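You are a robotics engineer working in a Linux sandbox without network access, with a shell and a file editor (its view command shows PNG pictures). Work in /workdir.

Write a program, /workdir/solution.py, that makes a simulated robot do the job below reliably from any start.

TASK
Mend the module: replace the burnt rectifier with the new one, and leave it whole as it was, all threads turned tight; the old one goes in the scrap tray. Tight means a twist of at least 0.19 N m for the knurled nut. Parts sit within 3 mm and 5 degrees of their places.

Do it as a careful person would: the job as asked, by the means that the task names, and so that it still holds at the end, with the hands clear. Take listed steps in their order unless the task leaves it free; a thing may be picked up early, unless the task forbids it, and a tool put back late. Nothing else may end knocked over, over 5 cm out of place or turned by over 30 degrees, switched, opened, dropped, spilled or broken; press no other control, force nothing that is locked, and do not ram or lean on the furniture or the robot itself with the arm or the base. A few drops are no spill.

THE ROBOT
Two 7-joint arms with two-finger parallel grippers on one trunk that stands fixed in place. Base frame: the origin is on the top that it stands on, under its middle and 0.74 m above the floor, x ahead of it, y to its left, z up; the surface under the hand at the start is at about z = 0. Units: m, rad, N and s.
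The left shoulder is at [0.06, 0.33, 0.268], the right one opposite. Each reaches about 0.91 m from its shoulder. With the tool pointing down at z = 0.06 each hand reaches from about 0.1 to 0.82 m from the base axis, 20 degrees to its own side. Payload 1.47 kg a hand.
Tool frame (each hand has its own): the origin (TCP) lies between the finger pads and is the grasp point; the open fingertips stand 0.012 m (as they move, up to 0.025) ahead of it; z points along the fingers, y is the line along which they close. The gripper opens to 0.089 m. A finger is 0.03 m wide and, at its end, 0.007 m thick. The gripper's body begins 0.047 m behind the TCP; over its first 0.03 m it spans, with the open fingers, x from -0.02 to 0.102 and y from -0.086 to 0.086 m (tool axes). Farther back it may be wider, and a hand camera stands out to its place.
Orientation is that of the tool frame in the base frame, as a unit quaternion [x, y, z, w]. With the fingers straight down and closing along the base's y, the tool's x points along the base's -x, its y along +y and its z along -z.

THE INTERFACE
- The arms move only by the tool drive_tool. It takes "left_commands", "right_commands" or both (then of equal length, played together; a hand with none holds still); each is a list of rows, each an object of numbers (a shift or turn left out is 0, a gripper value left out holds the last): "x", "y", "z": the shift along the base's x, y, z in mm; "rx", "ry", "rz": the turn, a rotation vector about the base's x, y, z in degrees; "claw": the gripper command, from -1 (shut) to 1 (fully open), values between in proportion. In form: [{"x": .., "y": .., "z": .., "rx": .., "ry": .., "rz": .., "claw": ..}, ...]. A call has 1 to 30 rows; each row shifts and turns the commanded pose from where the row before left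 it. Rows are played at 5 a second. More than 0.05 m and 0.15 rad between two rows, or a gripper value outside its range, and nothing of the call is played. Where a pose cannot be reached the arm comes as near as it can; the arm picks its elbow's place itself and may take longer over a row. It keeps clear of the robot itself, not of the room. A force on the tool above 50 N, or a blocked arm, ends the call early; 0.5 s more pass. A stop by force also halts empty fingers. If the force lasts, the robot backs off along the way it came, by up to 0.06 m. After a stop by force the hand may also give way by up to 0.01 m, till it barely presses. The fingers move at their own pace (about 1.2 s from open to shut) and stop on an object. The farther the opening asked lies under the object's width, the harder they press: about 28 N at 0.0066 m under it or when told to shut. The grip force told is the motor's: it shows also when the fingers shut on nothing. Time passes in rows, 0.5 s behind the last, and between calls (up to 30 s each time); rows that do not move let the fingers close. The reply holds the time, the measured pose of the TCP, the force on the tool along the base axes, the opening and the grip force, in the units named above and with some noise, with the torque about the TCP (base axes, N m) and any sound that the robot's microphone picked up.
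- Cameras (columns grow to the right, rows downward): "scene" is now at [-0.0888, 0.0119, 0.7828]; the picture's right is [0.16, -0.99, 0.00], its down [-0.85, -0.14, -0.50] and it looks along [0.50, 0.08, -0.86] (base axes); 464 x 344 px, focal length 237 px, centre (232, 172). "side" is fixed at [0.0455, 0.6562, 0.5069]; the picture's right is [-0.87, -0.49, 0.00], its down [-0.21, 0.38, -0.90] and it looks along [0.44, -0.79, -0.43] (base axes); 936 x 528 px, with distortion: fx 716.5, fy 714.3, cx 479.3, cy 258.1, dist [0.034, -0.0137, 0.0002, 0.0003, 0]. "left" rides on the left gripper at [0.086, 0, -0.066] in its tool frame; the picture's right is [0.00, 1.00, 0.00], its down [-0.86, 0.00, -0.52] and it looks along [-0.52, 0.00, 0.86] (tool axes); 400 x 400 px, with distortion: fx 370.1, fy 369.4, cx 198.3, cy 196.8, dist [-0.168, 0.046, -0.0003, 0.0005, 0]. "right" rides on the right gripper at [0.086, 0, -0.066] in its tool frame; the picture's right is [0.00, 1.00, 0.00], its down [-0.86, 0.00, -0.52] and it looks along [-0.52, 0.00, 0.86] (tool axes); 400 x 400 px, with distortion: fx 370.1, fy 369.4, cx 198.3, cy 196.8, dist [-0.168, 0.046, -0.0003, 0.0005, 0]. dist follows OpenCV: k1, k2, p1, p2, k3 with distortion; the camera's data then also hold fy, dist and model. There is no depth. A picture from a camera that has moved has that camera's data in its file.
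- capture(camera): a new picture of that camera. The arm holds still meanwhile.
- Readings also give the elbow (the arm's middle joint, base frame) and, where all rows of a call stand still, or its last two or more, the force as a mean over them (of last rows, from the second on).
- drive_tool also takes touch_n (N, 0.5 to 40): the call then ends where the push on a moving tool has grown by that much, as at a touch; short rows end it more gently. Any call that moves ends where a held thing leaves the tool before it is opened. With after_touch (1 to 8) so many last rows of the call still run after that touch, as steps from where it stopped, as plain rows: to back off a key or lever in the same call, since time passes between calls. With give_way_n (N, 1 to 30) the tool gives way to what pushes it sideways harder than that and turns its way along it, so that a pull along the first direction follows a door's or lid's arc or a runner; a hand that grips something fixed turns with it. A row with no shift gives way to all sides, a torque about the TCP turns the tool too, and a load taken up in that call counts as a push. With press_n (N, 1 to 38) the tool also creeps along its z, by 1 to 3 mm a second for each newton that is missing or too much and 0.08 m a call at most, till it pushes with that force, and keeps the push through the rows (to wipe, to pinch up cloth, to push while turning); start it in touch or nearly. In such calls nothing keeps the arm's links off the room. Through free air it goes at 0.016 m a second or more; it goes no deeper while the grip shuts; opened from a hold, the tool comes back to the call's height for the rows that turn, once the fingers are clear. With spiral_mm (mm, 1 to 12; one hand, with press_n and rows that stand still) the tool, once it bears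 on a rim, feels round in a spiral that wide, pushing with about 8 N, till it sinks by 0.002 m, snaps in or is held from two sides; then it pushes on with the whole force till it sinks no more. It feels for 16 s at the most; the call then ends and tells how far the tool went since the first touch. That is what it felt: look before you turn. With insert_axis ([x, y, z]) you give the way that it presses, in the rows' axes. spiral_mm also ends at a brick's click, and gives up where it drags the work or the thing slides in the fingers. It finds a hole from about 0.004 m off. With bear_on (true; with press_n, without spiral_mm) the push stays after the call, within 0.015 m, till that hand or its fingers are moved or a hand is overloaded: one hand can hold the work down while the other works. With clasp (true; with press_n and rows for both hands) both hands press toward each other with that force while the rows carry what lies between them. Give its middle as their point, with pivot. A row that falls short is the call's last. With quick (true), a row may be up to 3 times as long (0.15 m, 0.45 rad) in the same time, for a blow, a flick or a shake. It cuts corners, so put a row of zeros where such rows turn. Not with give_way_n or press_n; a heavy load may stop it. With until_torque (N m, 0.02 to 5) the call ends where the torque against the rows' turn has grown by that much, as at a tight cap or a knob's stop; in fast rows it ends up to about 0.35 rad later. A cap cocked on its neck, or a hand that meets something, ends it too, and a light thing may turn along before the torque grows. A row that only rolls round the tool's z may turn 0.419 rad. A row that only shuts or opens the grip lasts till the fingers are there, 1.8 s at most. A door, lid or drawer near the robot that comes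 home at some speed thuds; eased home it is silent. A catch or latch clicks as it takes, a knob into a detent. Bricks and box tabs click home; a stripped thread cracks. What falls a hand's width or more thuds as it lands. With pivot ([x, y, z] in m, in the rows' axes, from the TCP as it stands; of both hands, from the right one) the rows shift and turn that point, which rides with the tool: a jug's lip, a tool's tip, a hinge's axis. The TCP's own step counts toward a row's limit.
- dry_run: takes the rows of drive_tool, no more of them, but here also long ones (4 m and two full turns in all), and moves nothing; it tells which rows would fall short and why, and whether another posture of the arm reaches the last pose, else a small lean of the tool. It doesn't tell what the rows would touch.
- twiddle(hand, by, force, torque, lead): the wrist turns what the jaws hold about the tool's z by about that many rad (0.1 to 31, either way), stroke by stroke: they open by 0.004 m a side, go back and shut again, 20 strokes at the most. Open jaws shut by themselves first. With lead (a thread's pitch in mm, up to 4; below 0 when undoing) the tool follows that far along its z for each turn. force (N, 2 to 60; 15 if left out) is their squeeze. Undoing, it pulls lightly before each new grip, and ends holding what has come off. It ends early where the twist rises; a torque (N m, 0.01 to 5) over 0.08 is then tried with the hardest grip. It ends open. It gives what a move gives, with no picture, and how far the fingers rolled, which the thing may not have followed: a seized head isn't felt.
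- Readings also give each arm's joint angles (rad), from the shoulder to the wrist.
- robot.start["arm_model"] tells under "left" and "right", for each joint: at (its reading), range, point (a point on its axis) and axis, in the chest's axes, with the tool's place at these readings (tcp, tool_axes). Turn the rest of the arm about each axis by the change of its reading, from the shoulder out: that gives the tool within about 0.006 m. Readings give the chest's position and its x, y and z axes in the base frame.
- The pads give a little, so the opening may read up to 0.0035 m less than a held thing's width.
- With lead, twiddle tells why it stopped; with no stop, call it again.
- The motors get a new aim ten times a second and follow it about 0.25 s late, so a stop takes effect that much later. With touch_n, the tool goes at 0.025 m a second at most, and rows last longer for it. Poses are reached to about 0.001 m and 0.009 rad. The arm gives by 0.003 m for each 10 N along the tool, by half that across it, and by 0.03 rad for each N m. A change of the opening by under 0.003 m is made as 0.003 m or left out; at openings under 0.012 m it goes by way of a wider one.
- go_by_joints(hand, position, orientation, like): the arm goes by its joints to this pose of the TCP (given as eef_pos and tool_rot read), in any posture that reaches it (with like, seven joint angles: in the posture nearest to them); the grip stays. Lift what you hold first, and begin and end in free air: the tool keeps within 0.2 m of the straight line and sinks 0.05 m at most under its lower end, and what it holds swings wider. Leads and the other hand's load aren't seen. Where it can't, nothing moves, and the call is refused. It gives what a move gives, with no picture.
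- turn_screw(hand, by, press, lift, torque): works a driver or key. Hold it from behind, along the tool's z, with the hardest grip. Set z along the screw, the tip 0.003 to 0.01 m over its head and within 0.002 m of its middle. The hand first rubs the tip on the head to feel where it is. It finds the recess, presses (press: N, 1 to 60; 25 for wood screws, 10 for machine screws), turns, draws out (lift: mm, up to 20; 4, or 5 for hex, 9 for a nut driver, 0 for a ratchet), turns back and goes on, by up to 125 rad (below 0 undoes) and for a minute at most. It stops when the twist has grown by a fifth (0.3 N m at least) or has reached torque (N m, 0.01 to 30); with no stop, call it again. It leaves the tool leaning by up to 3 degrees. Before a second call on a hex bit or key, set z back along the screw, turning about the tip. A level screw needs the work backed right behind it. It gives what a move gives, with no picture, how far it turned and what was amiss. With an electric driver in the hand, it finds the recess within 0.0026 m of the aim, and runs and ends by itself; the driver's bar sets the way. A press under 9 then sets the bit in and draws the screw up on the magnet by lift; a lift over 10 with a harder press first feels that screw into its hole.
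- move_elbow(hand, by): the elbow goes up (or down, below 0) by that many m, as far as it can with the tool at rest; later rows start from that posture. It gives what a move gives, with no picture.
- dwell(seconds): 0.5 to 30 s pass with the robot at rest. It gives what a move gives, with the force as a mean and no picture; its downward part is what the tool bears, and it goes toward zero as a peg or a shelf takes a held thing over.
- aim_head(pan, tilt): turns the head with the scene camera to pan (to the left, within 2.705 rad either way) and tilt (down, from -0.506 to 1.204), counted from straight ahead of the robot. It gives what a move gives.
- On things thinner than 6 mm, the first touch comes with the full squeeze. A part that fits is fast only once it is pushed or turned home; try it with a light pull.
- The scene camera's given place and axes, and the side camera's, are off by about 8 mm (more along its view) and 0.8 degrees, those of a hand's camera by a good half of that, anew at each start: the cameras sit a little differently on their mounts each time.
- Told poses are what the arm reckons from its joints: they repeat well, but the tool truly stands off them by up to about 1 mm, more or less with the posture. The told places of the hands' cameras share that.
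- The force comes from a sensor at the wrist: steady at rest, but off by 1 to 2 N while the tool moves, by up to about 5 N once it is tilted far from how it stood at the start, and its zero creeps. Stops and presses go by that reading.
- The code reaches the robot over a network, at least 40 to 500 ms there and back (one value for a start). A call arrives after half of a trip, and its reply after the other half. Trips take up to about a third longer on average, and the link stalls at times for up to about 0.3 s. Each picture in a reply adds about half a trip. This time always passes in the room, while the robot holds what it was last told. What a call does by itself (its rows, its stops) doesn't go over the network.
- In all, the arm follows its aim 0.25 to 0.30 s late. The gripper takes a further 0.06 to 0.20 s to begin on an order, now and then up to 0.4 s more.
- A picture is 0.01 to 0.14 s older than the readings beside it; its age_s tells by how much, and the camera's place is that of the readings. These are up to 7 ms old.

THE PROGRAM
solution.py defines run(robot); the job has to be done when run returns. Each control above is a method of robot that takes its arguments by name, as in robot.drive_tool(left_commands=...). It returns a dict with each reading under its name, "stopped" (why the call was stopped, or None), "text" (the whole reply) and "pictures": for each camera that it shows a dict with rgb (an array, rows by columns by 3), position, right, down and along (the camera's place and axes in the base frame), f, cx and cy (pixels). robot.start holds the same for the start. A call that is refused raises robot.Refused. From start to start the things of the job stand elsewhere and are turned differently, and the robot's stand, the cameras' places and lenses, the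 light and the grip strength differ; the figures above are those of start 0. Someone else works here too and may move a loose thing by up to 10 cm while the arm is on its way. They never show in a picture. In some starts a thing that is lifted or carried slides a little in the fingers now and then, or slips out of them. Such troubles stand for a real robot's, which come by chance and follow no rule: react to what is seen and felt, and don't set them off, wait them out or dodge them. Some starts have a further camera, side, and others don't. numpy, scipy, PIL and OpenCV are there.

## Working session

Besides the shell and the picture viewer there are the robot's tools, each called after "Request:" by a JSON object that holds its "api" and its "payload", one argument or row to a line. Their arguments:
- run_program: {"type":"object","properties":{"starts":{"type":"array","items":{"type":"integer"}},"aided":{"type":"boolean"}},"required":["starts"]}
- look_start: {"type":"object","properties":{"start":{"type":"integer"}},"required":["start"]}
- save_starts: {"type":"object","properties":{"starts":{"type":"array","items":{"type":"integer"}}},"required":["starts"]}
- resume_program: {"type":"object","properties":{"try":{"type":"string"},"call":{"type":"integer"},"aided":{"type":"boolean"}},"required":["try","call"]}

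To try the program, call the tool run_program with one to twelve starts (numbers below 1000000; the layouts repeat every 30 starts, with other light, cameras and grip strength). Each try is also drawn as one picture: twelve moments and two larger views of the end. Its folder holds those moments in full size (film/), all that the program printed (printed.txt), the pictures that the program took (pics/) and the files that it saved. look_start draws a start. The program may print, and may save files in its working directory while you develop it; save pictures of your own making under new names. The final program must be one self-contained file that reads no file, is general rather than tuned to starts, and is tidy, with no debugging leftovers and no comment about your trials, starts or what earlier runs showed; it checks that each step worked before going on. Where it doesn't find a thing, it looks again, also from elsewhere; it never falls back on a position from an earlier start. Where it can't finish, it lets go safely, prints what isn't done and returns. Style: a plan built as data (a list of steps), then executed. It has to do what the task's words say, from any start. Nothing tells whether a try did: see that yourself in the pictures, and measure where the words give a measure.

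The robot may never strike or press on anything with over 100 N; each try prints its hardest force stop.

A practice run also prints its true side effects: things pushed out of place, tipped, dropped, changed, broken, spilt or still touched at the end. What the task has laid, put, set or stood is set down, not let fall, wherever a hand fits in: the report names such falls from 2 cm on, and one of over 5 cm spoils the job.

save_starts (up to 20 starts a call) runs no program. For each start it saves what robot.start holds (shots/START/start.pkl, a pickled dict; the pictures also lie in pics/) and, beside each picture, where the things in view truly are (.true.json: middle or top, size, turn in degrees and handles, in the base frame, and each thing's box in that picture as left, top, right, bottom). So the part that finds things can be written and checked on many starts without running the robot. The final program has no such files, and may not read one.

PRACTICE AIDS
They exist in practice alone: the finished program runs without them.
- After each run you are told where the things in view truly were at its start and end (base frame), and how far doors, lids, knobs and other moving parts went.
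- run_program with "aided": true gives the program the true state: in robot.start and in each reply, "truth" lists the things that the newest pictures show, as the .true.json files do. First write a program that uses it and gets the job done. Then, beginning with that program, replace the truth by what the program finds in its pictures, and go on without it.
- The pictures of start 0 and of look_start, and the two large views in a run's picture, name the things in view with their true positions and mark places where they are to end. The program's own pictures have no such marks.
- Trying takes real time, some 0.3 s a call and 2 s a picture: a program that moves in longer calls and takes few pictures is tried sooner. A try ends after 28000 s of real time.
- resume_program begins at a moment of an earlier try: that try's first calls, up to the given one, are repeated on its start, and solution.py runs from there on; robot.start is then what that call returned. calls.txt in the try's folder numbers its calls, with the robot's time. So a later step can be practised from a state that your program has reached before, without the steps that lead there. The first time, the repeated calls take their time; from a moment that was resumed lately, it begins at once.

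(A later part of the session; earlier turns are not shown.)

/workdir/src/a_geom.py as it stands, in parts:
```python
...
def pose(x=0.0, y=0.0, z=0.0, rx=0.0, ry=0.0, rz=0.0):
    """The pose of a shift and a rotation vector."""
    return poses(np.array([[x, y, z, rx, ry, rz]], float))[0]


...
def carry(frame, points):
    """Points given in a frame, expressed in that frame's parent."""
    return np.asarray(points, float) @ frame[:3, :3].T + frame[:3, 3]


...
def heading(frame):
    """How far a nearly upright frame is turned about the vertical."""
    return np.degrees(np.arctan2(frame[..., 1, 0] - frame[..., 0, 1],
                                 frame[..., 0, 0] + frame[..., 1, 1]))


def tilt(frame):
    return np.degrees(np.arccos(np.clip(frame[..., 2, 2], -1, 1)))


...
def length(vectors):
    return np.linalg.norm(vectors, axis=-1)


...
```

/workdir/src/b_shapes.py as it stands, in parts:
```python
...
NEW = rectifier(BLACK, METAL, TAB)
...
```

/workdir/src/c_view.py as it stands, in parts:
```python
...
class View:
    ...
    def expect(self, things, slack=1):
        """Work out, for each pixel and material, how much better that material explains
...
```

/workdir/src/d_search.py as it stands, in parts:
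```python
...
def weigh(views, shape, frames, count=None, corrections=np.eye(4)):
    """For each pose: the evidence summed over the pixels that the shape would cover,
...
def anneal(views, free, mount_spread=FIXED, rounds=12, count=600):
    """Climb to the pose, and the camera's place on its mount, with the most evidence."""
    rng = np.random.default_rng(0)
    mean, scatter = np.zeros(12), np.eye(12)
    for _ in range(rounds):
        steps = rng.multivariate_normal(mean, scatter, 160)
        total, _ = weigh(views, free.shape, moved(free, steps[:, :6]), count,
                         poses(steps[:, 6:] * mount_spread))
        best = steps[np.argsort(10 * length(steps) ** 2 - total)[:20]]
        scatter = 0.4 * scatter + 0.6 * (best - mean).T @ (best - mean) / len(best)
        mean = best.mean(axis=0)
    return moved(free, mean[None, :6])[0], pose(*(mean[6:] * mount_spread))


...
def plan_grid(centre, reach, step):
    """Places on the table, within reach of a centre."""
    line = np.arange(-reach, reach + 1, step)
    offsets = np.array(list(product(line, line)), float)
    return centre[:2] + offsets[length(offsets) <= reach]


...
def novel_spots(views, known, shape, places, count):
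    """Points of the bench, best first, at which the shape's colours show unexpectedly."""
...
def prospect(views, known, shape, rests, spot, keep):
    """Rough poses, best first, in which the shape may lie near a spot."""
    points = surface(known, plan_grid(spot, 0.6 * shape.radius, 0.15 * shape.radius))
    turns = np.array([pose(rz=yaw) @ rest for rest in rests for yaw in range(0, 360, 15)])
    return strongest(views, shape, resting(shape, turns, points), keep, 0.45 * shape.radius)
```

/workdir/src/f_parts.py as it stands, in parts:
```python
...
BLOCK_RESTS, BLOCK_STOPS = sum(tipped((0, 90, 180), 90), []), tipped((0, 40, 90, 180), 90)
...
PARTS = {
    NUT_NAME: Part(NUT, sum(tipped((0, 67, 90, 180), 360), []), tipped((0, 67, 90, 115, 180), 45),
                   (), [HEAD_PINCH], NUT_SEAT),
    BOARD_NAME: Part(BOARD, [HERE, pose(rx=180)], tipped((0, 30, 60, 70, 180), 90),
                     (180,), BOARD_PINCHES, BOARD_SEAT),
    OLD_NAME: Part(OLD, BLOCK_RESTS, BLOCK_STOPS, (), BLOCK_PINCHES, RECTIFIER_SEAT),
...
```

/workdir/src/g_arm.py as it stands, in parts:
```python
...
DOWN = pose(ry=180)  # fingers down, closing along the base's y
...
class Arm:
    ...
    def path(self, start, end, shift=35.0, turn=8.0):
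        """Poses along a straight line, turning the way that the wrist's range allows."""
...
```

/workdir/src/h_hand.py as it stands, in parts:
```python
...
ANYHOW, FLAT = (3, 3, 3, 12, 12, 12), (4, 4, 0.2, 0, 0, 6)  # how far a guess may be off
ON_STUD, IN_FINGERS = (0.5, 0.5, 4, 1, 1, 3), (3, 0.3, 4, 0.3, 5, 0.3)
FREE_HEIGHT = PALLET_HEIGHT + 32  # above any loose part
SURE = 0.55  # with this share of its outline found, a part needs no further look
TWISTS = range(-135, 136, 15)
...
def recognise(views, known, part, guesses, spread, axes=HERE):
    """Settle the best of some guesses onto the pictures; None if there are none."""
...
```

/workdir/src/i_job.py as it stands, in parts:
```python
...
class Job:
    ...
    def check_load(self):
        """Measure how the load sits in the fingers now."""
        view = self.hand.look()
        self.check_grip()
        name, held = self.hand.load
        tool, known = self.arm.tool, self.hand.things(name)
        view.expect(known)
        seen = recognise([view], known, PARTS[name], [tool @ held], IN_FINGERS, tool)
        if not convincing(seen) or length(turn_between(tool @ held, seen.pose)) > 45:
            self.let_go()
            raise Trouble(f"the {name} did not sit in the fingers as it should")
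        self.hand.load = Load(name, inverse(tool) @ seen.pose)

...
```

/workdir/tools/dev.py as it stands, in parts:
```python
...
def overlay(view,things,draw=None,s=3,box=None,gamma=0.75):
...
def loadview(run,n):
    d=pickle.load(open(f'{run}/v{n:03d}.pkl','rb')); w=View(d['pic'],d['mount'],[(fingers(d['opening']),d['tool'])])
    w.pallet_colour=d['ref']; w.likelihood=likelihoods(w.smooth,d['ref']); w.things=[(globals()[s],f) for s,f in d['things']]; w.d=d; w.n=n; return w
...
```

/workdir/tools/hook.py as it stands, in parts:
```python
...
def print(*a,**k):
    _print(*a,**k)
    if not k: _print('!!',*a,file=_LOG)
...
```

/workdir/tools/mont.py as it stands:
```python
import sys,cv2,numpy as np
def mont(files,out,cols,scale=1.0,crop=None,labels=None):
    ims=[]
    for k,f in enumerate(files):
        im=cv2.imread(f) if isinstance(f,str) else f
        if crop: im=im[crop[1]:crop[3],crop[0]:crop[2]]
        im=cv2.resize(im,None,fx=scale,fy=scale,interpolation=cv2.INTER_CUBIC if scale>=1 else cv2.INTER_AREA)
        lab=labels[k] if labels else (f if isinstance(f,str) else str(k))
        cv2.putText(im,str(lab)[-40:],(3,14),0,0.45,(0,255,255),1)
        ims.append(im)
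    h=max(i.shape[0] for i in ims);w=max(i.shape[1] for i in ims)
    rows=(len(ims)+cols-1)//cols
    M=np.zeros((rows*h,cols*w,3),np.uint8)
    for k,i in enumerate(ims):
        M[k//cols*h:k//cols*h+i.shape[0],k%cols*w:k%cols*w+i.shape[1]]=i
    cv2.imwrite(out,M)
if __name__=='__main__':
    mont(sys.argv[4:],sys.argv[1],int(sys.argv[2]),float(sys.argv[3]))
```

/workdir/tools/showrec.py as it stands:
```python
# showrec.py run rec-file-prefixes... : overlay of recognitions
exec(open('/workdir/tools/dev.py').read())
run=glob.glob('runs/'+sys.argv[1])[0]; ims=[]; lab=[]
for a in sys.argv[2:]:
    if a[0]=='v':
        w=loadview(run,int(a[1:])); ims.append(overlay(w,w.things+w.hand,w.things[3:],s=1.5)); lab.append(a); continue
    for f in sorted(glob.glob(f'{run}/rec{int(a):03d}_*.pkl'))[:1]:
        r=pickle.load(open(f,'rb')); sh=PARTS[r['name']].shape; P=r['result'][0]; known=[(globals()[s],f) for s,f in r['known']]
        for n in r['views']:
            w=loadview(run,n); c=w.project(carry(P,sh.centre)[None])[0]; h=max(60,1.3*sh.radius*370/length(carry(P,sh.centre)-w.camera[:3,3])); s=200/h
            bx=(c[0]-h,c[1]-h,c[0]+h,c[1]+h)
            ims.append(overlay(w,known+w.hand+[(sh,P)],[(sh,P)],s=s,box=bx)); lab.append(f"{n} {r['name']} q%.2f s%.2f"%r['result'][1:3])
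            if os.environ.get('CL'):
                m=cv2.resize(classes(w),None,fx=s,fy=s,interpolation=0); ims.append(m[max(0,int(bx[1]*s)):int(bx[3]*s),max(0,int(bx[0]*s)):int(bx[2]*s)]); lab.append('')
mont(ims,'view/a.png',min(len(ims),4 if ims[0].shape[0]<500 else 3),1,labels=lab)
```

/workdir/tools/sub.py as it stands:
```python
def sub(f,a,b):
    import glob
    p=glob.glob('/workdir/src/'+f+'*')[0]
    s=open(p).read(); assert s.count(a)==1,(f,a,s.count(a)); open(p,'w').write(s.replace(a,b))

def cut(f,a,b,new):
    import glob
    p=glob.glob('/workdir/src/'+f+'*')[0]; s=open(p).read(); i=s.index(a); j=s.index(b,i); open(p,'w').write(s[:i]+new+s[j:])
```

```bash
cd /workdir; cat > tools/t14.py <<'EOF'
import pickle,numpy as np
R=pickle.load(open('/workdir/view/t13.pkl','rb'))
print('--- not in hand: wrong ones (err>3 or tilt>7) or weak ones')
for r in R:
    q,s,e,t=r['logged']
    if not r['hand'] and (e>3 or t>7 or q<0.85 or s<0.42): print(r['f'][14:],r['name'][:6],r['n'],'q%.2f s%.2f  e%.1f t%.0f'%r['logged'],'WRONG' if e>3 or t>7 else '')
print('--- in hand',sum(r['hand'] for r in R))
for r in R:
    q,s,e,t=r['logged']
    if r['hand'] and (e>2.5 or t>4 or q<0.8 or s<0.33):
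        print(r['f'][14:],r['name'][:6],'q%.2f s%.2f  e%.1f t%.0f'%r['logged'],'guess e%.1f t%.0f'%r['g'])
        print('     ',' | '.join('%s s%.2f T%.0f d%.0f a%.0f e%.1f t%.0f'%(c[0][:3],c[1],c[2]/1000,*c[4:]) for c in r['c'][:4]))
EOF
python3 tools/t14.py
```

```text
--- not in hand: wrong ones (err>3 or tilt>7) or weak ones
012_start0/rec013_1.pkl knurle 1 q1.90 s0.33  e1.6 t1 
012_start0/rec029_1.pkl new re 1 q-2.95 s0.00  e68.2 t0 WRONG
012_start0/rec051_1.pkl knurle 1 q2.10 s0.41  e2.1 t0 
012_start0/rec052_1.pkl knurle 1 q1.99 s0.52  e3.6 t2 WRONG
013_start1/rec026_1.pkl link b 1 q-1.58 s0.00  e92.4 t0 WRONG
013_start4/rec024_1.pkl new re 1 q0.82 s0.75  e0.8 t0 
013_start4/rec046_1.pkl link b 1 q1.69 s0.36  e2.1 t0 
015_start4/rec023_1.pkl new re 1 q-0.25 s0.00  e104.4 t0 WRONG
016_start17/rec052_1.pkl knurle 1 q0.39 s0.46  e0.7 t0 
016_start9/rec030_10.pkl burnt  2 q2.36 s0.38  e10.2 t80 WRONG
016_start9/rec031_1.pkl burnt  1 q1.58 s0.53  e10.1 t80 WRONG
016_start9/rec034_1.pkl burnt  1 q1.73 s0.34  e0.7 t180 WRONG
017_start2/rec043_10.pkl knurle 2 q0.63 s0.64  e0.4 t1 
019_start18/rec064_1.pkl knurle 1 q1.27 s0.30  e6.0 t25 WRONG
019_start2/rec050_1.pkl knurle 1 q-1.44 s0.25  e74.8 t90 WRONG
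019_start2/rec082_11.pkl burnt  2 q2.39 s0.47  e10.3 t171 WRONG
019_start2/rec131_1.pkl new re 1 q0.30 s0.47  e0.7 t1 
019_start2/rec134_1.pkl new re 1 q0.33 s0.47  e0.9 t1 
019_start2/rec137_1.pkl new re 1 q0.33 s0.49  e0.8 t1 
019_start2/rec140_1.pkl new re 1 q0.36 s0.48  e1.3 t1 
019_start2/rec143_1.pkl new re 1 q0.39 s0.46  e1.3 t1 
019_start2/rec146_1.pkl new re 1 q0.30 s0.45  e0.8 t1 
019_start2/rec153_1.pkl new re 1 q1.78 s0.41  e0.5 t6 
019_start2/rec171_1.pkl knurle 1 q0.52 s0.54  e0.7 t0 
019_start5/rec209_1.pkl knurle 1 q0.05 s0.21  e1.9 t0 
019_start5/rec306_1.pkl knurle 1 q1.12 s0.29  e6.5 t25 WRONG
019_start9/rec024_1.pkl new re 1 q-2.87 s0.00  e87.2 t0 WRONG
019_start9/rec045_10.pkl link b 2 q2.33 s0.53  e16.5 t106 WRONG
019_start9/rec045_11.pkl link b 2 q2.33 s0.53  e16.4 t106 WRONG
019_start9/rec046_10.pkl link b 3 q1.86 s0.46  e17.0 t104 WRONG
019_start9/rec058_1.pkl burnt  1 q2.79 s0.55  e3.2 t5 WRONG
--- in hand 191
012_start0/rec017_1.pkl link b q1.88 s0.16  e7.1 t19 guess e0.9 t4
      ann s0.46 T26 d0 a2 e0.7 t3 | d0 s0.35 T26 d0 a1 e0.8 t3 | d4 s0.37 T25 d1 a1 e0.9 t3 | d8 s0.03 T20 d9 a0 e9.0 t3
012_start0/rec041_1.pkl link b q0.00 s0.00  e196.2 t20 guess e193.4 t0
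      ann s0.00 T0 d33 a23 e199.5 t23 | d0 s0.00 T-26 d0 a0 e193.4 t0 | d4 s0.01 T-25 d4 a0 e191.8 t0 | d8 s0.00 T-24 d8 a0 e190.4 t0
013_start1/rec024_1.pkl new re q1.13 s0.63  e2.7 t1 guess e2.5 t3
      ann s0.63 T9 d5 a2 e2.7 t1 | d0 s0.32 T9 d1 a0 e2.8 t3 | d4 s0.31 T9 d1 a0 e1.8 t3 | d8 s0.02 T-1 d8 a0 e6.0 t3
013_start4/rec019_1.pkl burnt  q2.48 s0.56  e2.5 t3 guess e1.5 t0
      ann s0.56 T19 d3 a3 e2.5 t3 | d0 s0.31 T18 d1 a0 e0.8 t0 | d4 s0.33 T18 d1 a0 e1.0 t0 | d8 s0.02 T13 d7 a0 e5.6 t0
013_start7/rec019_1.pkl burnt  q2.43 s0.36  e3.7 t4 guess e1.4 t0
      ann s0.36 T18 d4 a3 e3.7 t4 | d0 s0.34 T17 d0 a0 e1.4 t0 | d4 s0.04 T12 d5 a0 e5.7 t0 | d8 s0.04 T9 d8 a0 e8.3 t0
015_start4/rec020_1.pkl burnt  q2.43 s0.49  e3.6 t3 guess e0.8 t0
      ann s0.36 T20 d5 a5 e5.3 t5 | d0 s0.33 T18 d0 a0 e0.9 t0 | d4 s0.02 T13 d4 a0 e5.1 t0 | d8 s0.01 T6 d9 a1 e9.8 t1
016_start17/rec044_1.pkl knurle q2.06 s0.54  e3.0 t2 guess e1.2 t2
      ann s0.52 T15 d2 a0 e3.1 t1 | d0 s0.21 T13 d0 a0 e0.8 t2 | d4 s0.21 T13 d4 a0 e4.8 t2 | d8 s0.16 T13 d8 a0 e8.6 t2
016_start2/rec020_1.pkl link b q1.44 s0.36  e2.7 t1 guess e1.7 t0
      ann s0.45 T30 d1 a1 e1.4 t1 | d0 s0.34 T28 d1 a1 e2.7 t1 | d4 s0.35 T28 d3 a1 e3.7 t1 | d8 s0.04 T23 d9 a0 e8.7 t0
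016_start9/rec032_1.pkl burnt  q2.34 s0.54  e10.0 t176 guess e9.1 t177
      ann s0.34 T24 d2 a8 e11.4 t169 | d0 s0.54 T23 d1 a1 e10.0 t176 | d4 s0.54 T23 d2 a0 e11.0 t177 | d8 s0.02 T20 d8 a0 e17.0 t176
019_start2/rec058_1.pkl knurle q2.31 s0.34  e9.9 t1 guess e0.8 t1
      ann s0.46 T10 d6 a1 e6.5 t0 | d0 s0.21 T8 d0 a0 e0.9 t1 | d4 s0.34 T9 d5 a0 e5.1 t1 | d8 s0.30 T10 d9 a0 e9.1 t1
019_start2/rec091_1.pkl burnt  q2.08 s0.35  e10.0 t10 guess e0.7 t0
      ann s0.35 T20 d9 a10 e10.0 t10 | d0 s0.37 T19 d1 a1 e0.2 t0 | d4 s0.07 T13 d5 a0 e4.3 t0 | d8 s0.02 T14 d8 a0 e7.4 t0
019_start2/rec097_1.pkl burnt  q2.15 s0.34  e8.3 t8 guess e0.6 t0
      ann s0.32 T18 d8 a8 e7.7 t8 | d0 s0.37 T18 d0 a0 e0.5 t0 | d4 s0.02 T13 d4 a0 e4.8 t0 | d8 s0.01 T11 d7 a0 e7.5 t0
019_start5/rec083_1.pkl link b q2.64 s0.60  e9.0 t3 guess e1.0 t0
      ann s0.60 T43 d8 a3 e9.0 t3 | d0 s0.56 T41 d0 a0 e0.9 t0 | d4 s0.14 T35 d4 a0 e3.2 t0 | d8 s0.14 T31 d6 a1 e4.6 t1
019_start5/rec106_1.pkl link b q2.67 s0.63  e8.7 t2 guess e1.2 t0
      ann s0.63 T43 d8 a2 e8.7 t2 | d0 s0.52 T41 d0 a0 e1.6 t0 | d4 s0.15 T33 d4 a0 e3.4 t0 | d8 s0.13 T30 d6 a1 e4.7 t1
019_start5/rec111_1.pkl link b q2.70 s0.62  e8.2 t2 guess e1.8 t0
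      ann s0.57 T42 d10 a3 e11.2 t3 | d0 s0.51 T40 d1 a0 e1.8 t0 | d4 s0.51 T40 d2 a0 e0.3 t0 | d8 s0.13 T29 d7 a1 e5.4 t1
019_start5/rec120_1.pkl link b q2.64 s0.58  e9.5 t3 guess e1.5 t0
      ann s0.58 T43 d8 a2 e9.5 t3 | d0 s0.51 T41 d0 a0 e1.3 t0 | d4 s0.13 T34 d4 a0 e3.6 t0 | d8 s0.12 T30 d6 a1 e5.1 t1
019_start5/rec129_1.pkl link b q2.65 s0.59  e9.5 t3 guess e1.2 t0
      ann s0.59 T43 d8 a2 e9.5 t3 | d0 s0.52 T41 d0 a0 e1.3 t0 | d4 s0.14 T33 d5 a1 e3.8 t1 | d8 s0.11 T31 d6 a1 e5.0 t0
019_start5/rec140_1.pkl link b q2.69 s0.46  e7.1 t6 guess e0.7 t0
      ann s0.46 T42 d7 a6 e7.1 t6 | d0 s0.50 T40 d1 a0 e0.5 t0 | d4 s0.50 T40 d2 a1 e1.7 t1 | d8 s0.12 T32 d6 a1 e5.3 t1
019_start5/rec155_1.pkl link b q2.70 s0.53  e6.5 t5 guess e0.3 t1
      ann s0.53 T43 d7 a6 e6.5 t5 | d0 s0.49 T41 d0 a0 e0.2 t1 | d4 s0.15 T35 d4 a0 e4.1 t1 | d8 s0.14 T31 d6 a1 e5.6 t0
019_start5/rec250_1.pkl burnt  q2.30 s0.47  e2.3 t5 guess e2.5 t6
      ann s0.32 T17 d3 a5 e5.3 t2 | d0 s0.47 T17 d1 a1 e2.3 t5 | d4 s0.06 T11 d4 a0 e6.0 t6 | d8 s0.02 T9 d8 a0 e10.6 t6
019_start5/rec283_1.pkl new re q1.79 s0.30  e8.0 t19 guess e0.6 t1
      ann s0.33 T13 d8 a11 e7.4 t10 | d0 s0.45 T10 d1 a0 e0.6 t0 | d4 s0.10 T4 d4 a0 e3.0 t1 | d8 s0.06 T-3 d7 a0 e6.1 t0
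019_start9/rec059_1.pkl burnt  q2.56 s0.47  e2.6 t0 guess e2.6 t5
      ann s0.42 T24 d1 a5 e3.1 t0 | d0 s0.22 T23 d1 a2 e1.8 t3 | d4 s0.11 T23 d3 a0 e5.7 t5 | d8 s0.01 T15 d8 a0 e9.8 t5
019_start9/rec143_1.pkl knurle q0.70 s0.67  e0.6 t0 guess e1.7 t1
      ann s0.29 T6 d9 a9 e7.2 t8 | d0 s0.67 T4 d2 a1 e0.6 t0 | d4 s0.14 T2 d4 a0 e3.2 t1 | d8 s0.11 T-1 d8 a0 e7.0 t1
```

```bash
cd /workdir; cat > tools/t15.py <<'EOF'
exec(open('/workdir/tools/dev.py').read())
rows=[]
for f in sorted(glob.glob('/workdir/runs/01[2-9]*/rec*.pkl')):
    r=pickle.load(open(f,'rb')); t=r['truth']
    if r['axes'] is None or t is None: continue
    g=r['guesses'][0]; e=1000*np.array(t['centre'])-carry(g,[0,0,t['size'][2]*500]); el=e@r['axes'][:3,:3]
    if length(e)>2.6 or abs(t['tilt']-tilt(g))>2.5: print(f[14:],r['name'][:6],'tool-frame shift',np.round(el,1),'tilt',t['tilt'],'vs %.0f'%tilt(g),'lean %.0f'%tilt(r['axes']@DOWN))
    else: rows.append(el)
print(np.mean(rows,0),np.std(rows,0),len(rows))
EOF
python3 tools/t15.py; CL=1 python3 tools/showrec.py 019_start9 45 46; cp view/a.png view/b.png; grep -v '   dry' runs/019_start9/log.txt | grep -v square | awk '/aside link board call 189/{f=1} f&&c++<16' | cut -c1-170
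```

```text
012_start0/rec017_1.pkl link b tool-frame shift [-0.9  0.2  0. ] tilt 4 vs 0 lean 0
012_start0/rec041_1.pkl link b tool-frame shift [-106.6  142.6   75.4] tilt 0 vs 0 lean 0
013_start1/rec024_1.pkl new re tool-frame shift [-0.9  0.7  2.2] tilt 3 vs 0 lean 0
013_start28/rec017_1.pkl link b tool-frame shift [-0.6 -0.1  4. ] tilt 1 vs 0 lean 0
016_start9/rec032_1.pkl burnt  tool-frame shift [ 3.6  0.3 -8.4] tilt 3 vs 180 lean 20
017_start9/rec060_1.pkl new re tool-frame shift [-0.9 -0.7 11.9] tilt 89 vs 90 lean 0
017_start9/rec078_1.pkl new re tool-frame shift [-0.  -0.7 10.3] tilt 93 vs 90 lean 0
017_start9/rec084_1.pkl new re tool-frame shift [0.3 0.  3.3] tilt 90 vs 90 lean 0
017_start9/rec118_1.pkl new re tool-frame shift [-0.2 -0.9 11.7] tilt 91 vs 90 lean 0
017_start9/rec197_1.pkl new re tool-frame shift [-0.6 -0.3  4.3] tilt 90 vs 90 lean 0
019_start5/rec250_1.pkl burnt  tool-frame shift [ 0.8  0.5 -2.3] tilt 6 vs 0 lean 0
019_start9/rec059_1.pkl burnt  tool-frame shift [ 1.9  0.3 -1.7] tilt 5 vs 0 lean 0
[-0.26907985  0.09471168  0.1585045 ] [0.68601898 0.41521084 0.68620461] 179
== aside link board call 189 cpu 30
   rec link board [44, 45] (305.2 118.3 30.4 y-115.4 t143.5) q2.33 s0.53 l271 err [  2.4   1.6 -16.2] yaw 180 tilt 38 
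   rec link board [44, 45] (305.2 118.4 30.5 y-115.5 t143.5) q2.33 s0.53 l272 err [  2.4   1.6 -16.2] yaw 180 tilt 38 
   rec link board [44, 45, 46] (305.0 118.0 29.7 y-114.4 t142.2) q1.86 s0.46 l2597 err [  2.2   1.1 -16.8] yaw -179 tilt 38 
   rec link board [44, 45, 46] (300.2 108.0 35.5 y64.9 t38.0) q1.92 s0.73 l17600 err [ 1.  -1.1  0.1] yaw -0 tilt 38 
 choose link board aside grip (-31.3 0.0 29.6 y180.0 t10.0) open 38 target (268.6 -115.5 15.2 y40.0 t0.0)
   rec link board [47] (300.2 107.9 35.7 y64.7 t38.0) q1.62 s0.87 l6100 err [ 1.  -1.2  0.2] yaw -0 tilt 38 
  #214 drive_tool {'touch_n': 5} t510 [297.8 102.5  78.1] F [0.2, -1.3, 0.6] w38.4  
   rec link board [48] (268.4 -115.8 48.2 y39.8 t0.7) q1.92 s0.45 l21170 err [ 0.4 -0.8 -0.8] yaw -1 tilt 1 inhand(-25.6 0.0 -35.2 y-179.9 t10.3)
  #220 drive_tool {'touch_n': 4} t523 [ 244.6 -135.6   50. ] F [0.4, -0.7, 0.5] w24.0  
  #221 drive_tool {'touch_n': 3} t526 [ 244.5 -135.1   45.1] F [0.1, -1.0, 1.0] w24.0  stopped in row 8 (right hand): the force on the tool changed by as muc
   rec link board [49] (269.3 -115.3 15.2 y40.8 t0.4) q2.32 s0.81 l13893 err [ 1.4 -0.4  0.2] yaw -0 tilt 0 
RESULT link board True 61
 choose burnt rectifier aside grip (0.0 0.0 27.2 y-90.0 t0.0) open 43 target (171.4 151.4 15.2 y-60.0 t0.0)
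   rec burnt rectifier [50] (305.0 198.6 19.2 y-79.7 t0.4) q2.58 s0.74 linf err [ 1.  -0.4 -0.3] yaw 0 tilt 0 
  #231 drive_tool {'touch_n': 5} t540 [305.2 197.8  46.7] F [0.0, -1.0, 0.7] w43.2  
```

View /workdir/view/b.png

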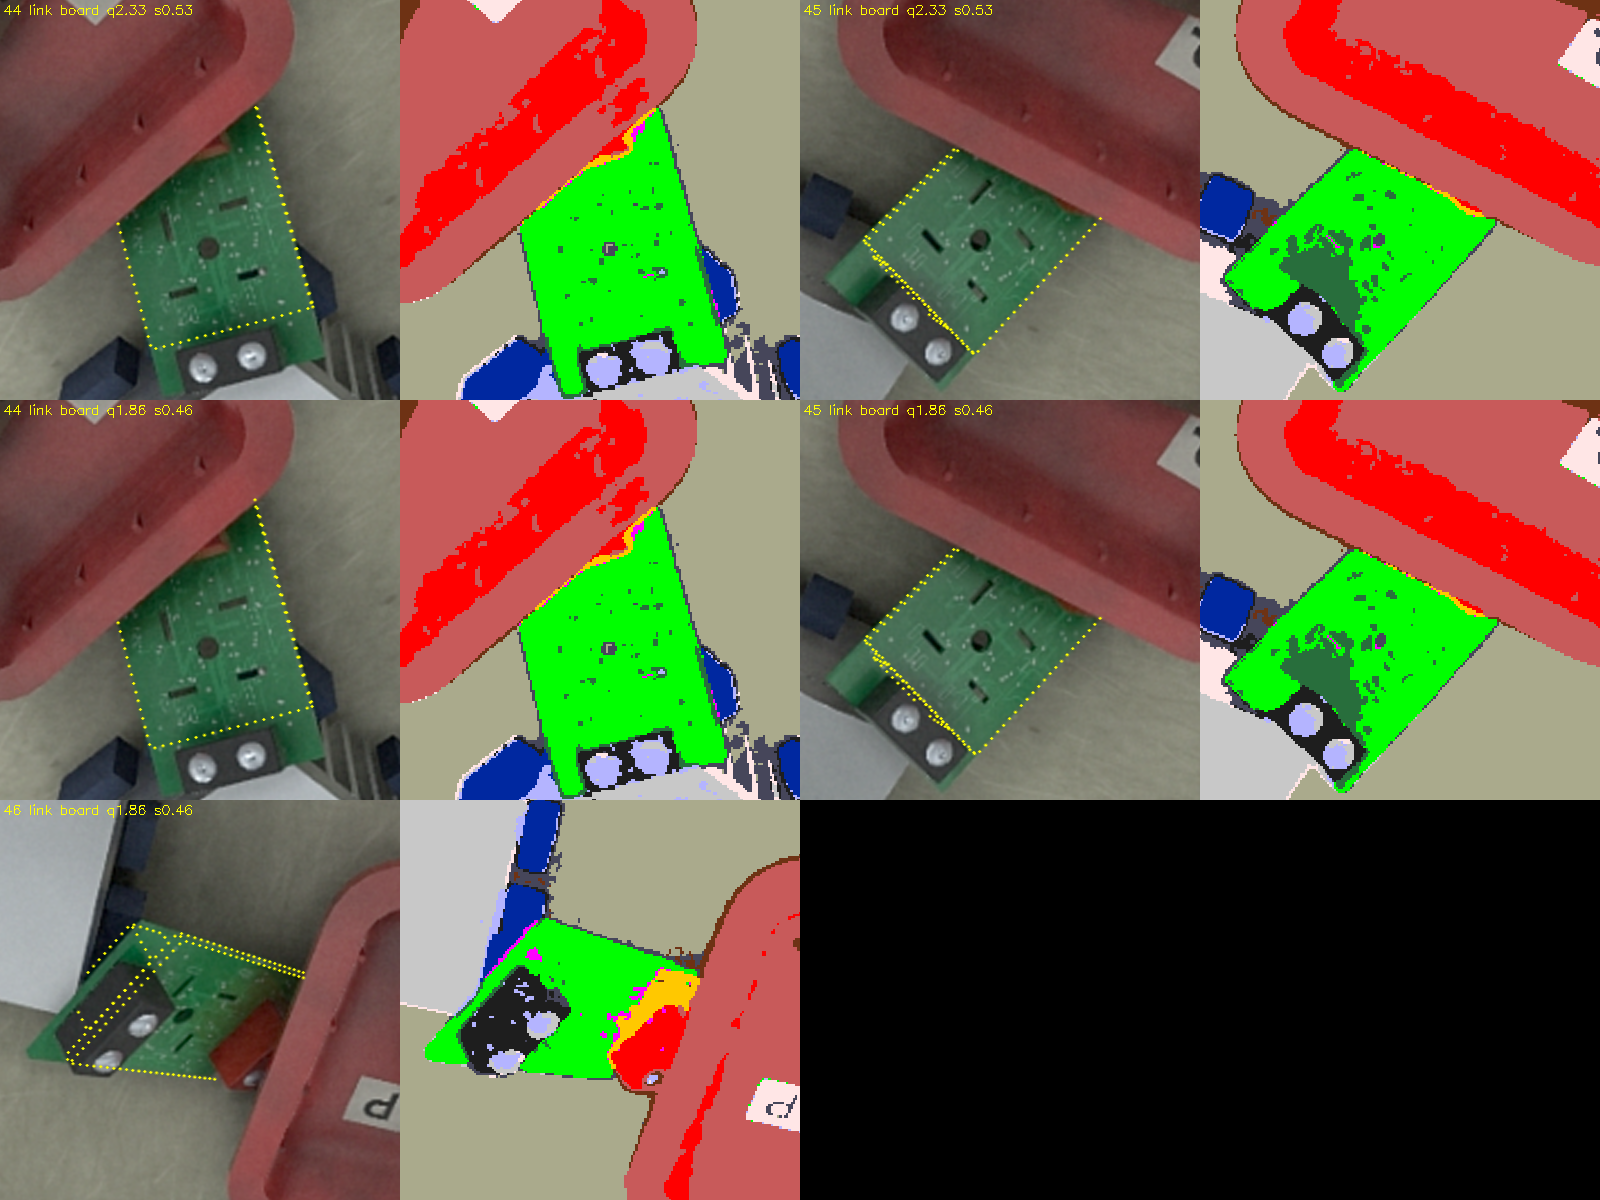

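```bash
cd /workdir; python3 - <<'EOF'
exec(open('/workdir/tools/sub.py').read())
sub('d_',"steps = rng.multivariate_normal(mean, scatter, 160)","steps = np.clip(rng.multivariate_normal(mean, scatter, 160), -3, 3)")
sub('h_',"ON_STUD, IN_FINGERS = (0.5, 0.5, 4, 1, 1, 3), (3, 0.3, 4, 0.3, 5, 0.3)","ON_STUD, IN_FINGERS = (0.5, 0.5, 4, 1, 1, 3), (0.7, 0.3, 6, 0.3, 5, 0.3)")
sub('h_',"SURE = 0.55","SURE = 0.6")
sub('i_',"""        seen = recognise([view], known, PARTS[name], [tool @ held], IN_FINGERS, tool)""","""        plumb = pose(rz=heading(tool @ DOWN))
        seen = recognise([view], known, PARTS[name], [tool @ held], IN_FINGERS, plumb)""")
EOF
cat > tools/t16.py <<'EOF'
exec(open('/workdir/tools/dev.py').read())
from multiprocessing import Pool
cv2.setNumThreads(1)
def job(f):
    r=pickle.load(open(f,'rb')); run=os.path.dirname(f); t=r['truth']
    if t is None or r['axes'] is None: return None
    part=PARTS[r['name']]; known=[(globals()[s],fr) for s,fr in r['known']]
    views=[loadview(run,n) for n in r['views']]
    for v in views: v.expect(known)
    ax=pose(rz=heading(views[0].d['tool']@DOWN))
    s=recognise(views,known,part,r['guesses'],IN_FINGERS,ax)
    e=(carry(s.pose,[0,0,t['size'][2]*500])-1000*np.array(t['centre']))@ax[:3,:3]
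    return f[14:],r['name'][:6],e,tilt(s.pose)-t['tilt'],s.quality,s.support
fs=sorted(glob.glob('/workdir/runs/01[2-9]*/rec*.pkl')+glob.glob('/workdir/runs/02*/rec*.pkl'))
with Pool(2) as p: R=[r for r in p.map(job,fs,8) if r]
for f,n,e,t,q,s in R:
    if length(e)>2.5 or abs(t)>3.5 or q<0.8 or s<0.3: print(f,n,np.round(e,1),'t%.0f q%.2f s%.2f'%(t,q,s))
E=np.array([r[2] for r in R if length(r[2])<8]); print(len(R),E.mean(0),E.std(0))
EOF
OMP_NUM_THREADS=1 OPENBLAS_NUM_THREADS=1 timeout 570 python3 tools/t16.py
```

```text
012_start0/rec041_1.pkl link b [-104.5 -143.6   57.6] t15 q-1.72 s0.00
013_start1/rec037_1.pkl knurle [-1.8  1.   1.4] t5 q2.11 s0.36
013_start4/rec019_1.pkl burnt  [ 2.4  0.5 -1.8] t3 q2.53 s0.57
013_start4/rec048_1.pkl knurle [-1.5  0.6  0.8] t4 q2.07 s0.42
013_start7/rec019_1.pkl burnt  [ 0.4 -1.1 -2.5] t3 q2.45 s0.52
015_start4/rec020_1.pkl burnt  [ 2.1  0.3 -2.5] t3 q2.44 s0.49
015_start4/rec037_1.pkl knurle [ 0.1  1.  -1.4] t4 q2.27 s0.48
015_start8/rec019_1.pkl burnt  [ 1.6  1.3 -2.8] t2 q2.54 s0.50
016_start17/rec044_1.pkl knurle [ 0.3  1.  -2.6] t-0 q2.32 s0.56
016_start2/rec020_1.pkl link b [ 2.3 -0.5 -1. ] t1 q1.49 s0.36
016_start9/rec032_1.pkl burnt  [ 0.5 -0.3 -9.8] t175 q2.33 s0.54
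019_start2/rec058_1.pkl knurle [-2.4 -0.2 -6.6] t3 q2.12 s0.37
019_start2/rec091_1.pkl burnt  [-0.9 -0.5  0.7] t13 q2.49 s0.45
019_start2/rec097_1.pkl burnt  [-1.9 -1.2  1.5] t10 q2.39 s0.36
019_start2/rec109_1.pkl knurle [-0.  -0.5 -0.3] t4 q1.90 s0.42
019_start5/rec074_1.pkl link b [-2.6 -1.2  2.4] t-1 q2.82 s0.76
019_start5/rec077_1.pkl link b [-2.1 -0.9  2. ] t-1 q2.83 s0.83
019_start5/rec080_1.pkl link b [-2.6 -1.2  1.9] t-1 q2.82 s0.77
019_start5/rec083_1.pkl link b [-2.1 -0.9  1.8] t-1 q2.81 s0.63
019_start5/rec091_1.pkl link b [-2.4 -1.4  1.7] t1 q2.81 s0.76
019_start5/rec106_1.pkl link b [-2.3 -1.2  2.5] t-1 q2.79 s0.71
019_start5/rec111_1.pkl link b [-2.3 -1.   1.6] t-1 q2.85 s0.84
019_start5/rec120_1.pkl link b [-2.4 -0.9  1.6] t-1 q2.82 s0.83
019_start5/rec129_1.pkl link b [-2.  -0.9  2.2] t-1 q2.84 s0.77
019_start5/rec134_1.pkl link b [-2.1 -1.4  1.9] t-1 q2.83 s0.87
019_start5/rec173_1.pkl new re [-1.9 -0.8  1.9] t1 q2.16 s0.75
019_start5/rec250_1.pkl burnt  [ 0.8 -0.5 -1.1] t-5 q2.30 s0.45
019_start5/rec283_1.pkl new re [ 0.6  0.1 -2.9] t11 q2.12 s0.44
019_start9/rec059_1.pkl burnt  [ 3.5  0.5 -3.7] t1 q2.66 s0.31
019_start9/rec100_1.pkl link b [-0.5  1.  -1.9] t5 q1.83 s0.36
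019_start9/rec143_1.pkl knurle [-1.1  0.1 -0.5] t-0 q0.71 s0.60
191 [-3.07024675e-01  8.71711288e-02 -1.46107569e-04] [0.98260061 0.74306618 1.08184799]
```

```bash
cd /workdir; awk '/aside link board call 256/{f=1} f&&c++<60' runs/019_start5/log.txt | grep -E 'dry|choose' | cut -c1-170 | uniq -c | head -20; grep -h '   dry' runs/019_start*/log.txt | sed 's/[0-9.]\+/N/g' | cut -c1-150 | sort | uniq -c | sort -rn | head
```

```text
      1  choose link board aside grip (-0.0 -2.0 -17.2 y90.0 t130.0) open 80 target (317.0 -163.9 29.4 y0.0 t180.0)
      1  choose link board aside grip (27.5 0.0 -20.7 y0.0 t180.0) open 56 target (267.0 -163.8 29.4 y0.0 t180.0)
      1  choose link board aside grip (27.5 0.0 -20.7 y0.0 t180.0) open 56 target (317.0 -163.9 29.4 y0.0 t180.0)
      1  choose link board aside grip (27.5 0.0 -20.7 y0.0 t180.0) open 56 target (267.0 -163.8 29.4 y0.0 t180.0)
      1  choose link board aside grip (27.5 0.0 -20.7 y0.0 t180.0) open 56 target (317.0 -163.9 29.4 y0.0 t180.0)
      1  choose link board aside grip (27.5 0.0 -20.7 y0.0 t180.0) open 56 target (267.0 -163.8 29.4 y0.0 t180.0)
      1  choose link board aside grip (27.5 0.0 -20.7 y0.0 t180.0) open 56 target (317.0 -163.9 29.4 y0.0 t180.0)
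      1  choose link board aside grip (27.5 0.0 -20.7 y0.0 t180.0) open 56 target (357.0 -163.9 29.4 y0.0 t180.0)
      1    dry right hand would fall short: row N (row N: the arm would meet the robot's body; short by N m and N rad; another posture of the arm reaches the 
      1    dry right hand would fall short: row N (row N: the arm would meet the robot's body; short by N m and N rad; another posture of the arm reaches the
```

```bash
cd /workdir; cat > /tmp/s.py <<'EOF'
exec(open('/workdir/tools/dev.py').read())
run='runs/019_start5'; ims=[];lab=[]
for n in (264,265,266,267,278,279,280,281):
    w=loadview(run,n); ims.append(overlay(w,w.things,[],s=1)); lab.append(str(n))
mont(ims,'view/a.png',4,1,labels=lab)
for n in range(262,280):
    w=loadview(run,n); known=w.things; w.expect(known); c=np.array([313,-20,15.])
    t=time.time(); spots=novel_spots([w],known,NEW,plan_grid(c,300,5),8)
    G=[prospect([w],known,NEW,BLOCK_RESTS,s,5) for s in spots]; G=np.array([g[0] for g in G if g])
    if len(G):
        T,A=weigh([w],NEW,G); print(n,np.round(w.camera[:3,3]),[(tuple(np.round(carry(g,NEW.centre)).astype(int).tolist()),int(t),round(t/a,2)) for g,t,a in zip(G,T.tolist(),A.tolist())][:4])
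    else: print(n,np.round(w.camera[:3,3]),len(spots))
EOF
python3 /tmp/s.py
```

```text
262 [375. 252. 414.] 8
263 [242. -97. 414.] [((305, -7, 63), 195, 0.58), ((355, -70, 45), -151, -0.51)]
264 [218. 206. 414.] [((16, -75, 10), 590, 1.37), ((403, 103, 58), -61, -0.86), ((291, -25, 67), 4, 0.01)]
265 [ 387. -160.  415.] [((203, -37, 56), 207, 0.62), ((208, -37, 56), 225, 0.46)]
266 [105.  76. 414.] [((46, -43, 10), 934, 1.53), ((298, -22, 63), 374, 0.42), ((51, -20, 10), 579, 1.12), ((35, -45, 10), 472, 1.13)]
267 [333. 273. 415.] 8
268 [202. -71. 414.] [((298, -13, 67), 464, 0.49), ((18, 48, 14), 159, 0.61), ((311, -70, 67), -189, -0.21), ((348, -70, 29), -320, -1.13)]
269 [171. 217. 414.] [((33, -73, 10), 720, 1.35), ((298, -20, 63), 383, 0.54), ((31, -60, 14), 462, 1.25), ((393, 103, 56), -82, -1.5)]
270 [ 405. -205.  414.] [((210, -50, 56), -141, -0.41), ((195, -37, 29), -224, -1.43)]
271 [153.  67. 414.] [((298, -22, 63), 324, 0.32), ((36, -37, 10), 449, 1.22), ((25, -45, 10), 109, 0.34)]
272 [375. 252. 414.] 8
273 [242. -97. 414.] [((300, -12, 63), -142, -0.24), ((348, -70, 29), -251, -0.8)]
274 [218. 205. 414.] [((20, -72, 10), 507, 1.23), ((403, 108, 58), -31, -1.17), ((298, -15, 67), -105, -0.13)]
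275 [ 387. -161.  415.] [((205, -43, 56), 337, 0.71), ((203, -37, 56), 251, 0.73), ((83, -130, 10), 128, 0.66)]
276 [222.  60. 217.] [((298, -12, 63), 1661, 0.55), ((265, 52, 29), -2305, -2.05)]
277 [299. -54. 216.] [((308, -13, 63), 769, 0.35)]
278 [107. -15. 217.] [((303, -13, 67), 2630, 1.11), ((360, -10, 29), -33, -0.13), ((373, -13, 26), -106, -1.05), ((319, -10, 63), -134, -0.07)]
279 [ 19. -27. 414.] [((303, -15, 63), 655, 0.91), ((341, 0, 67), -124, -0.48), ((76, -12, 10), 30, 0.23), ((306, -70, 67), -35, -0.06)]
```

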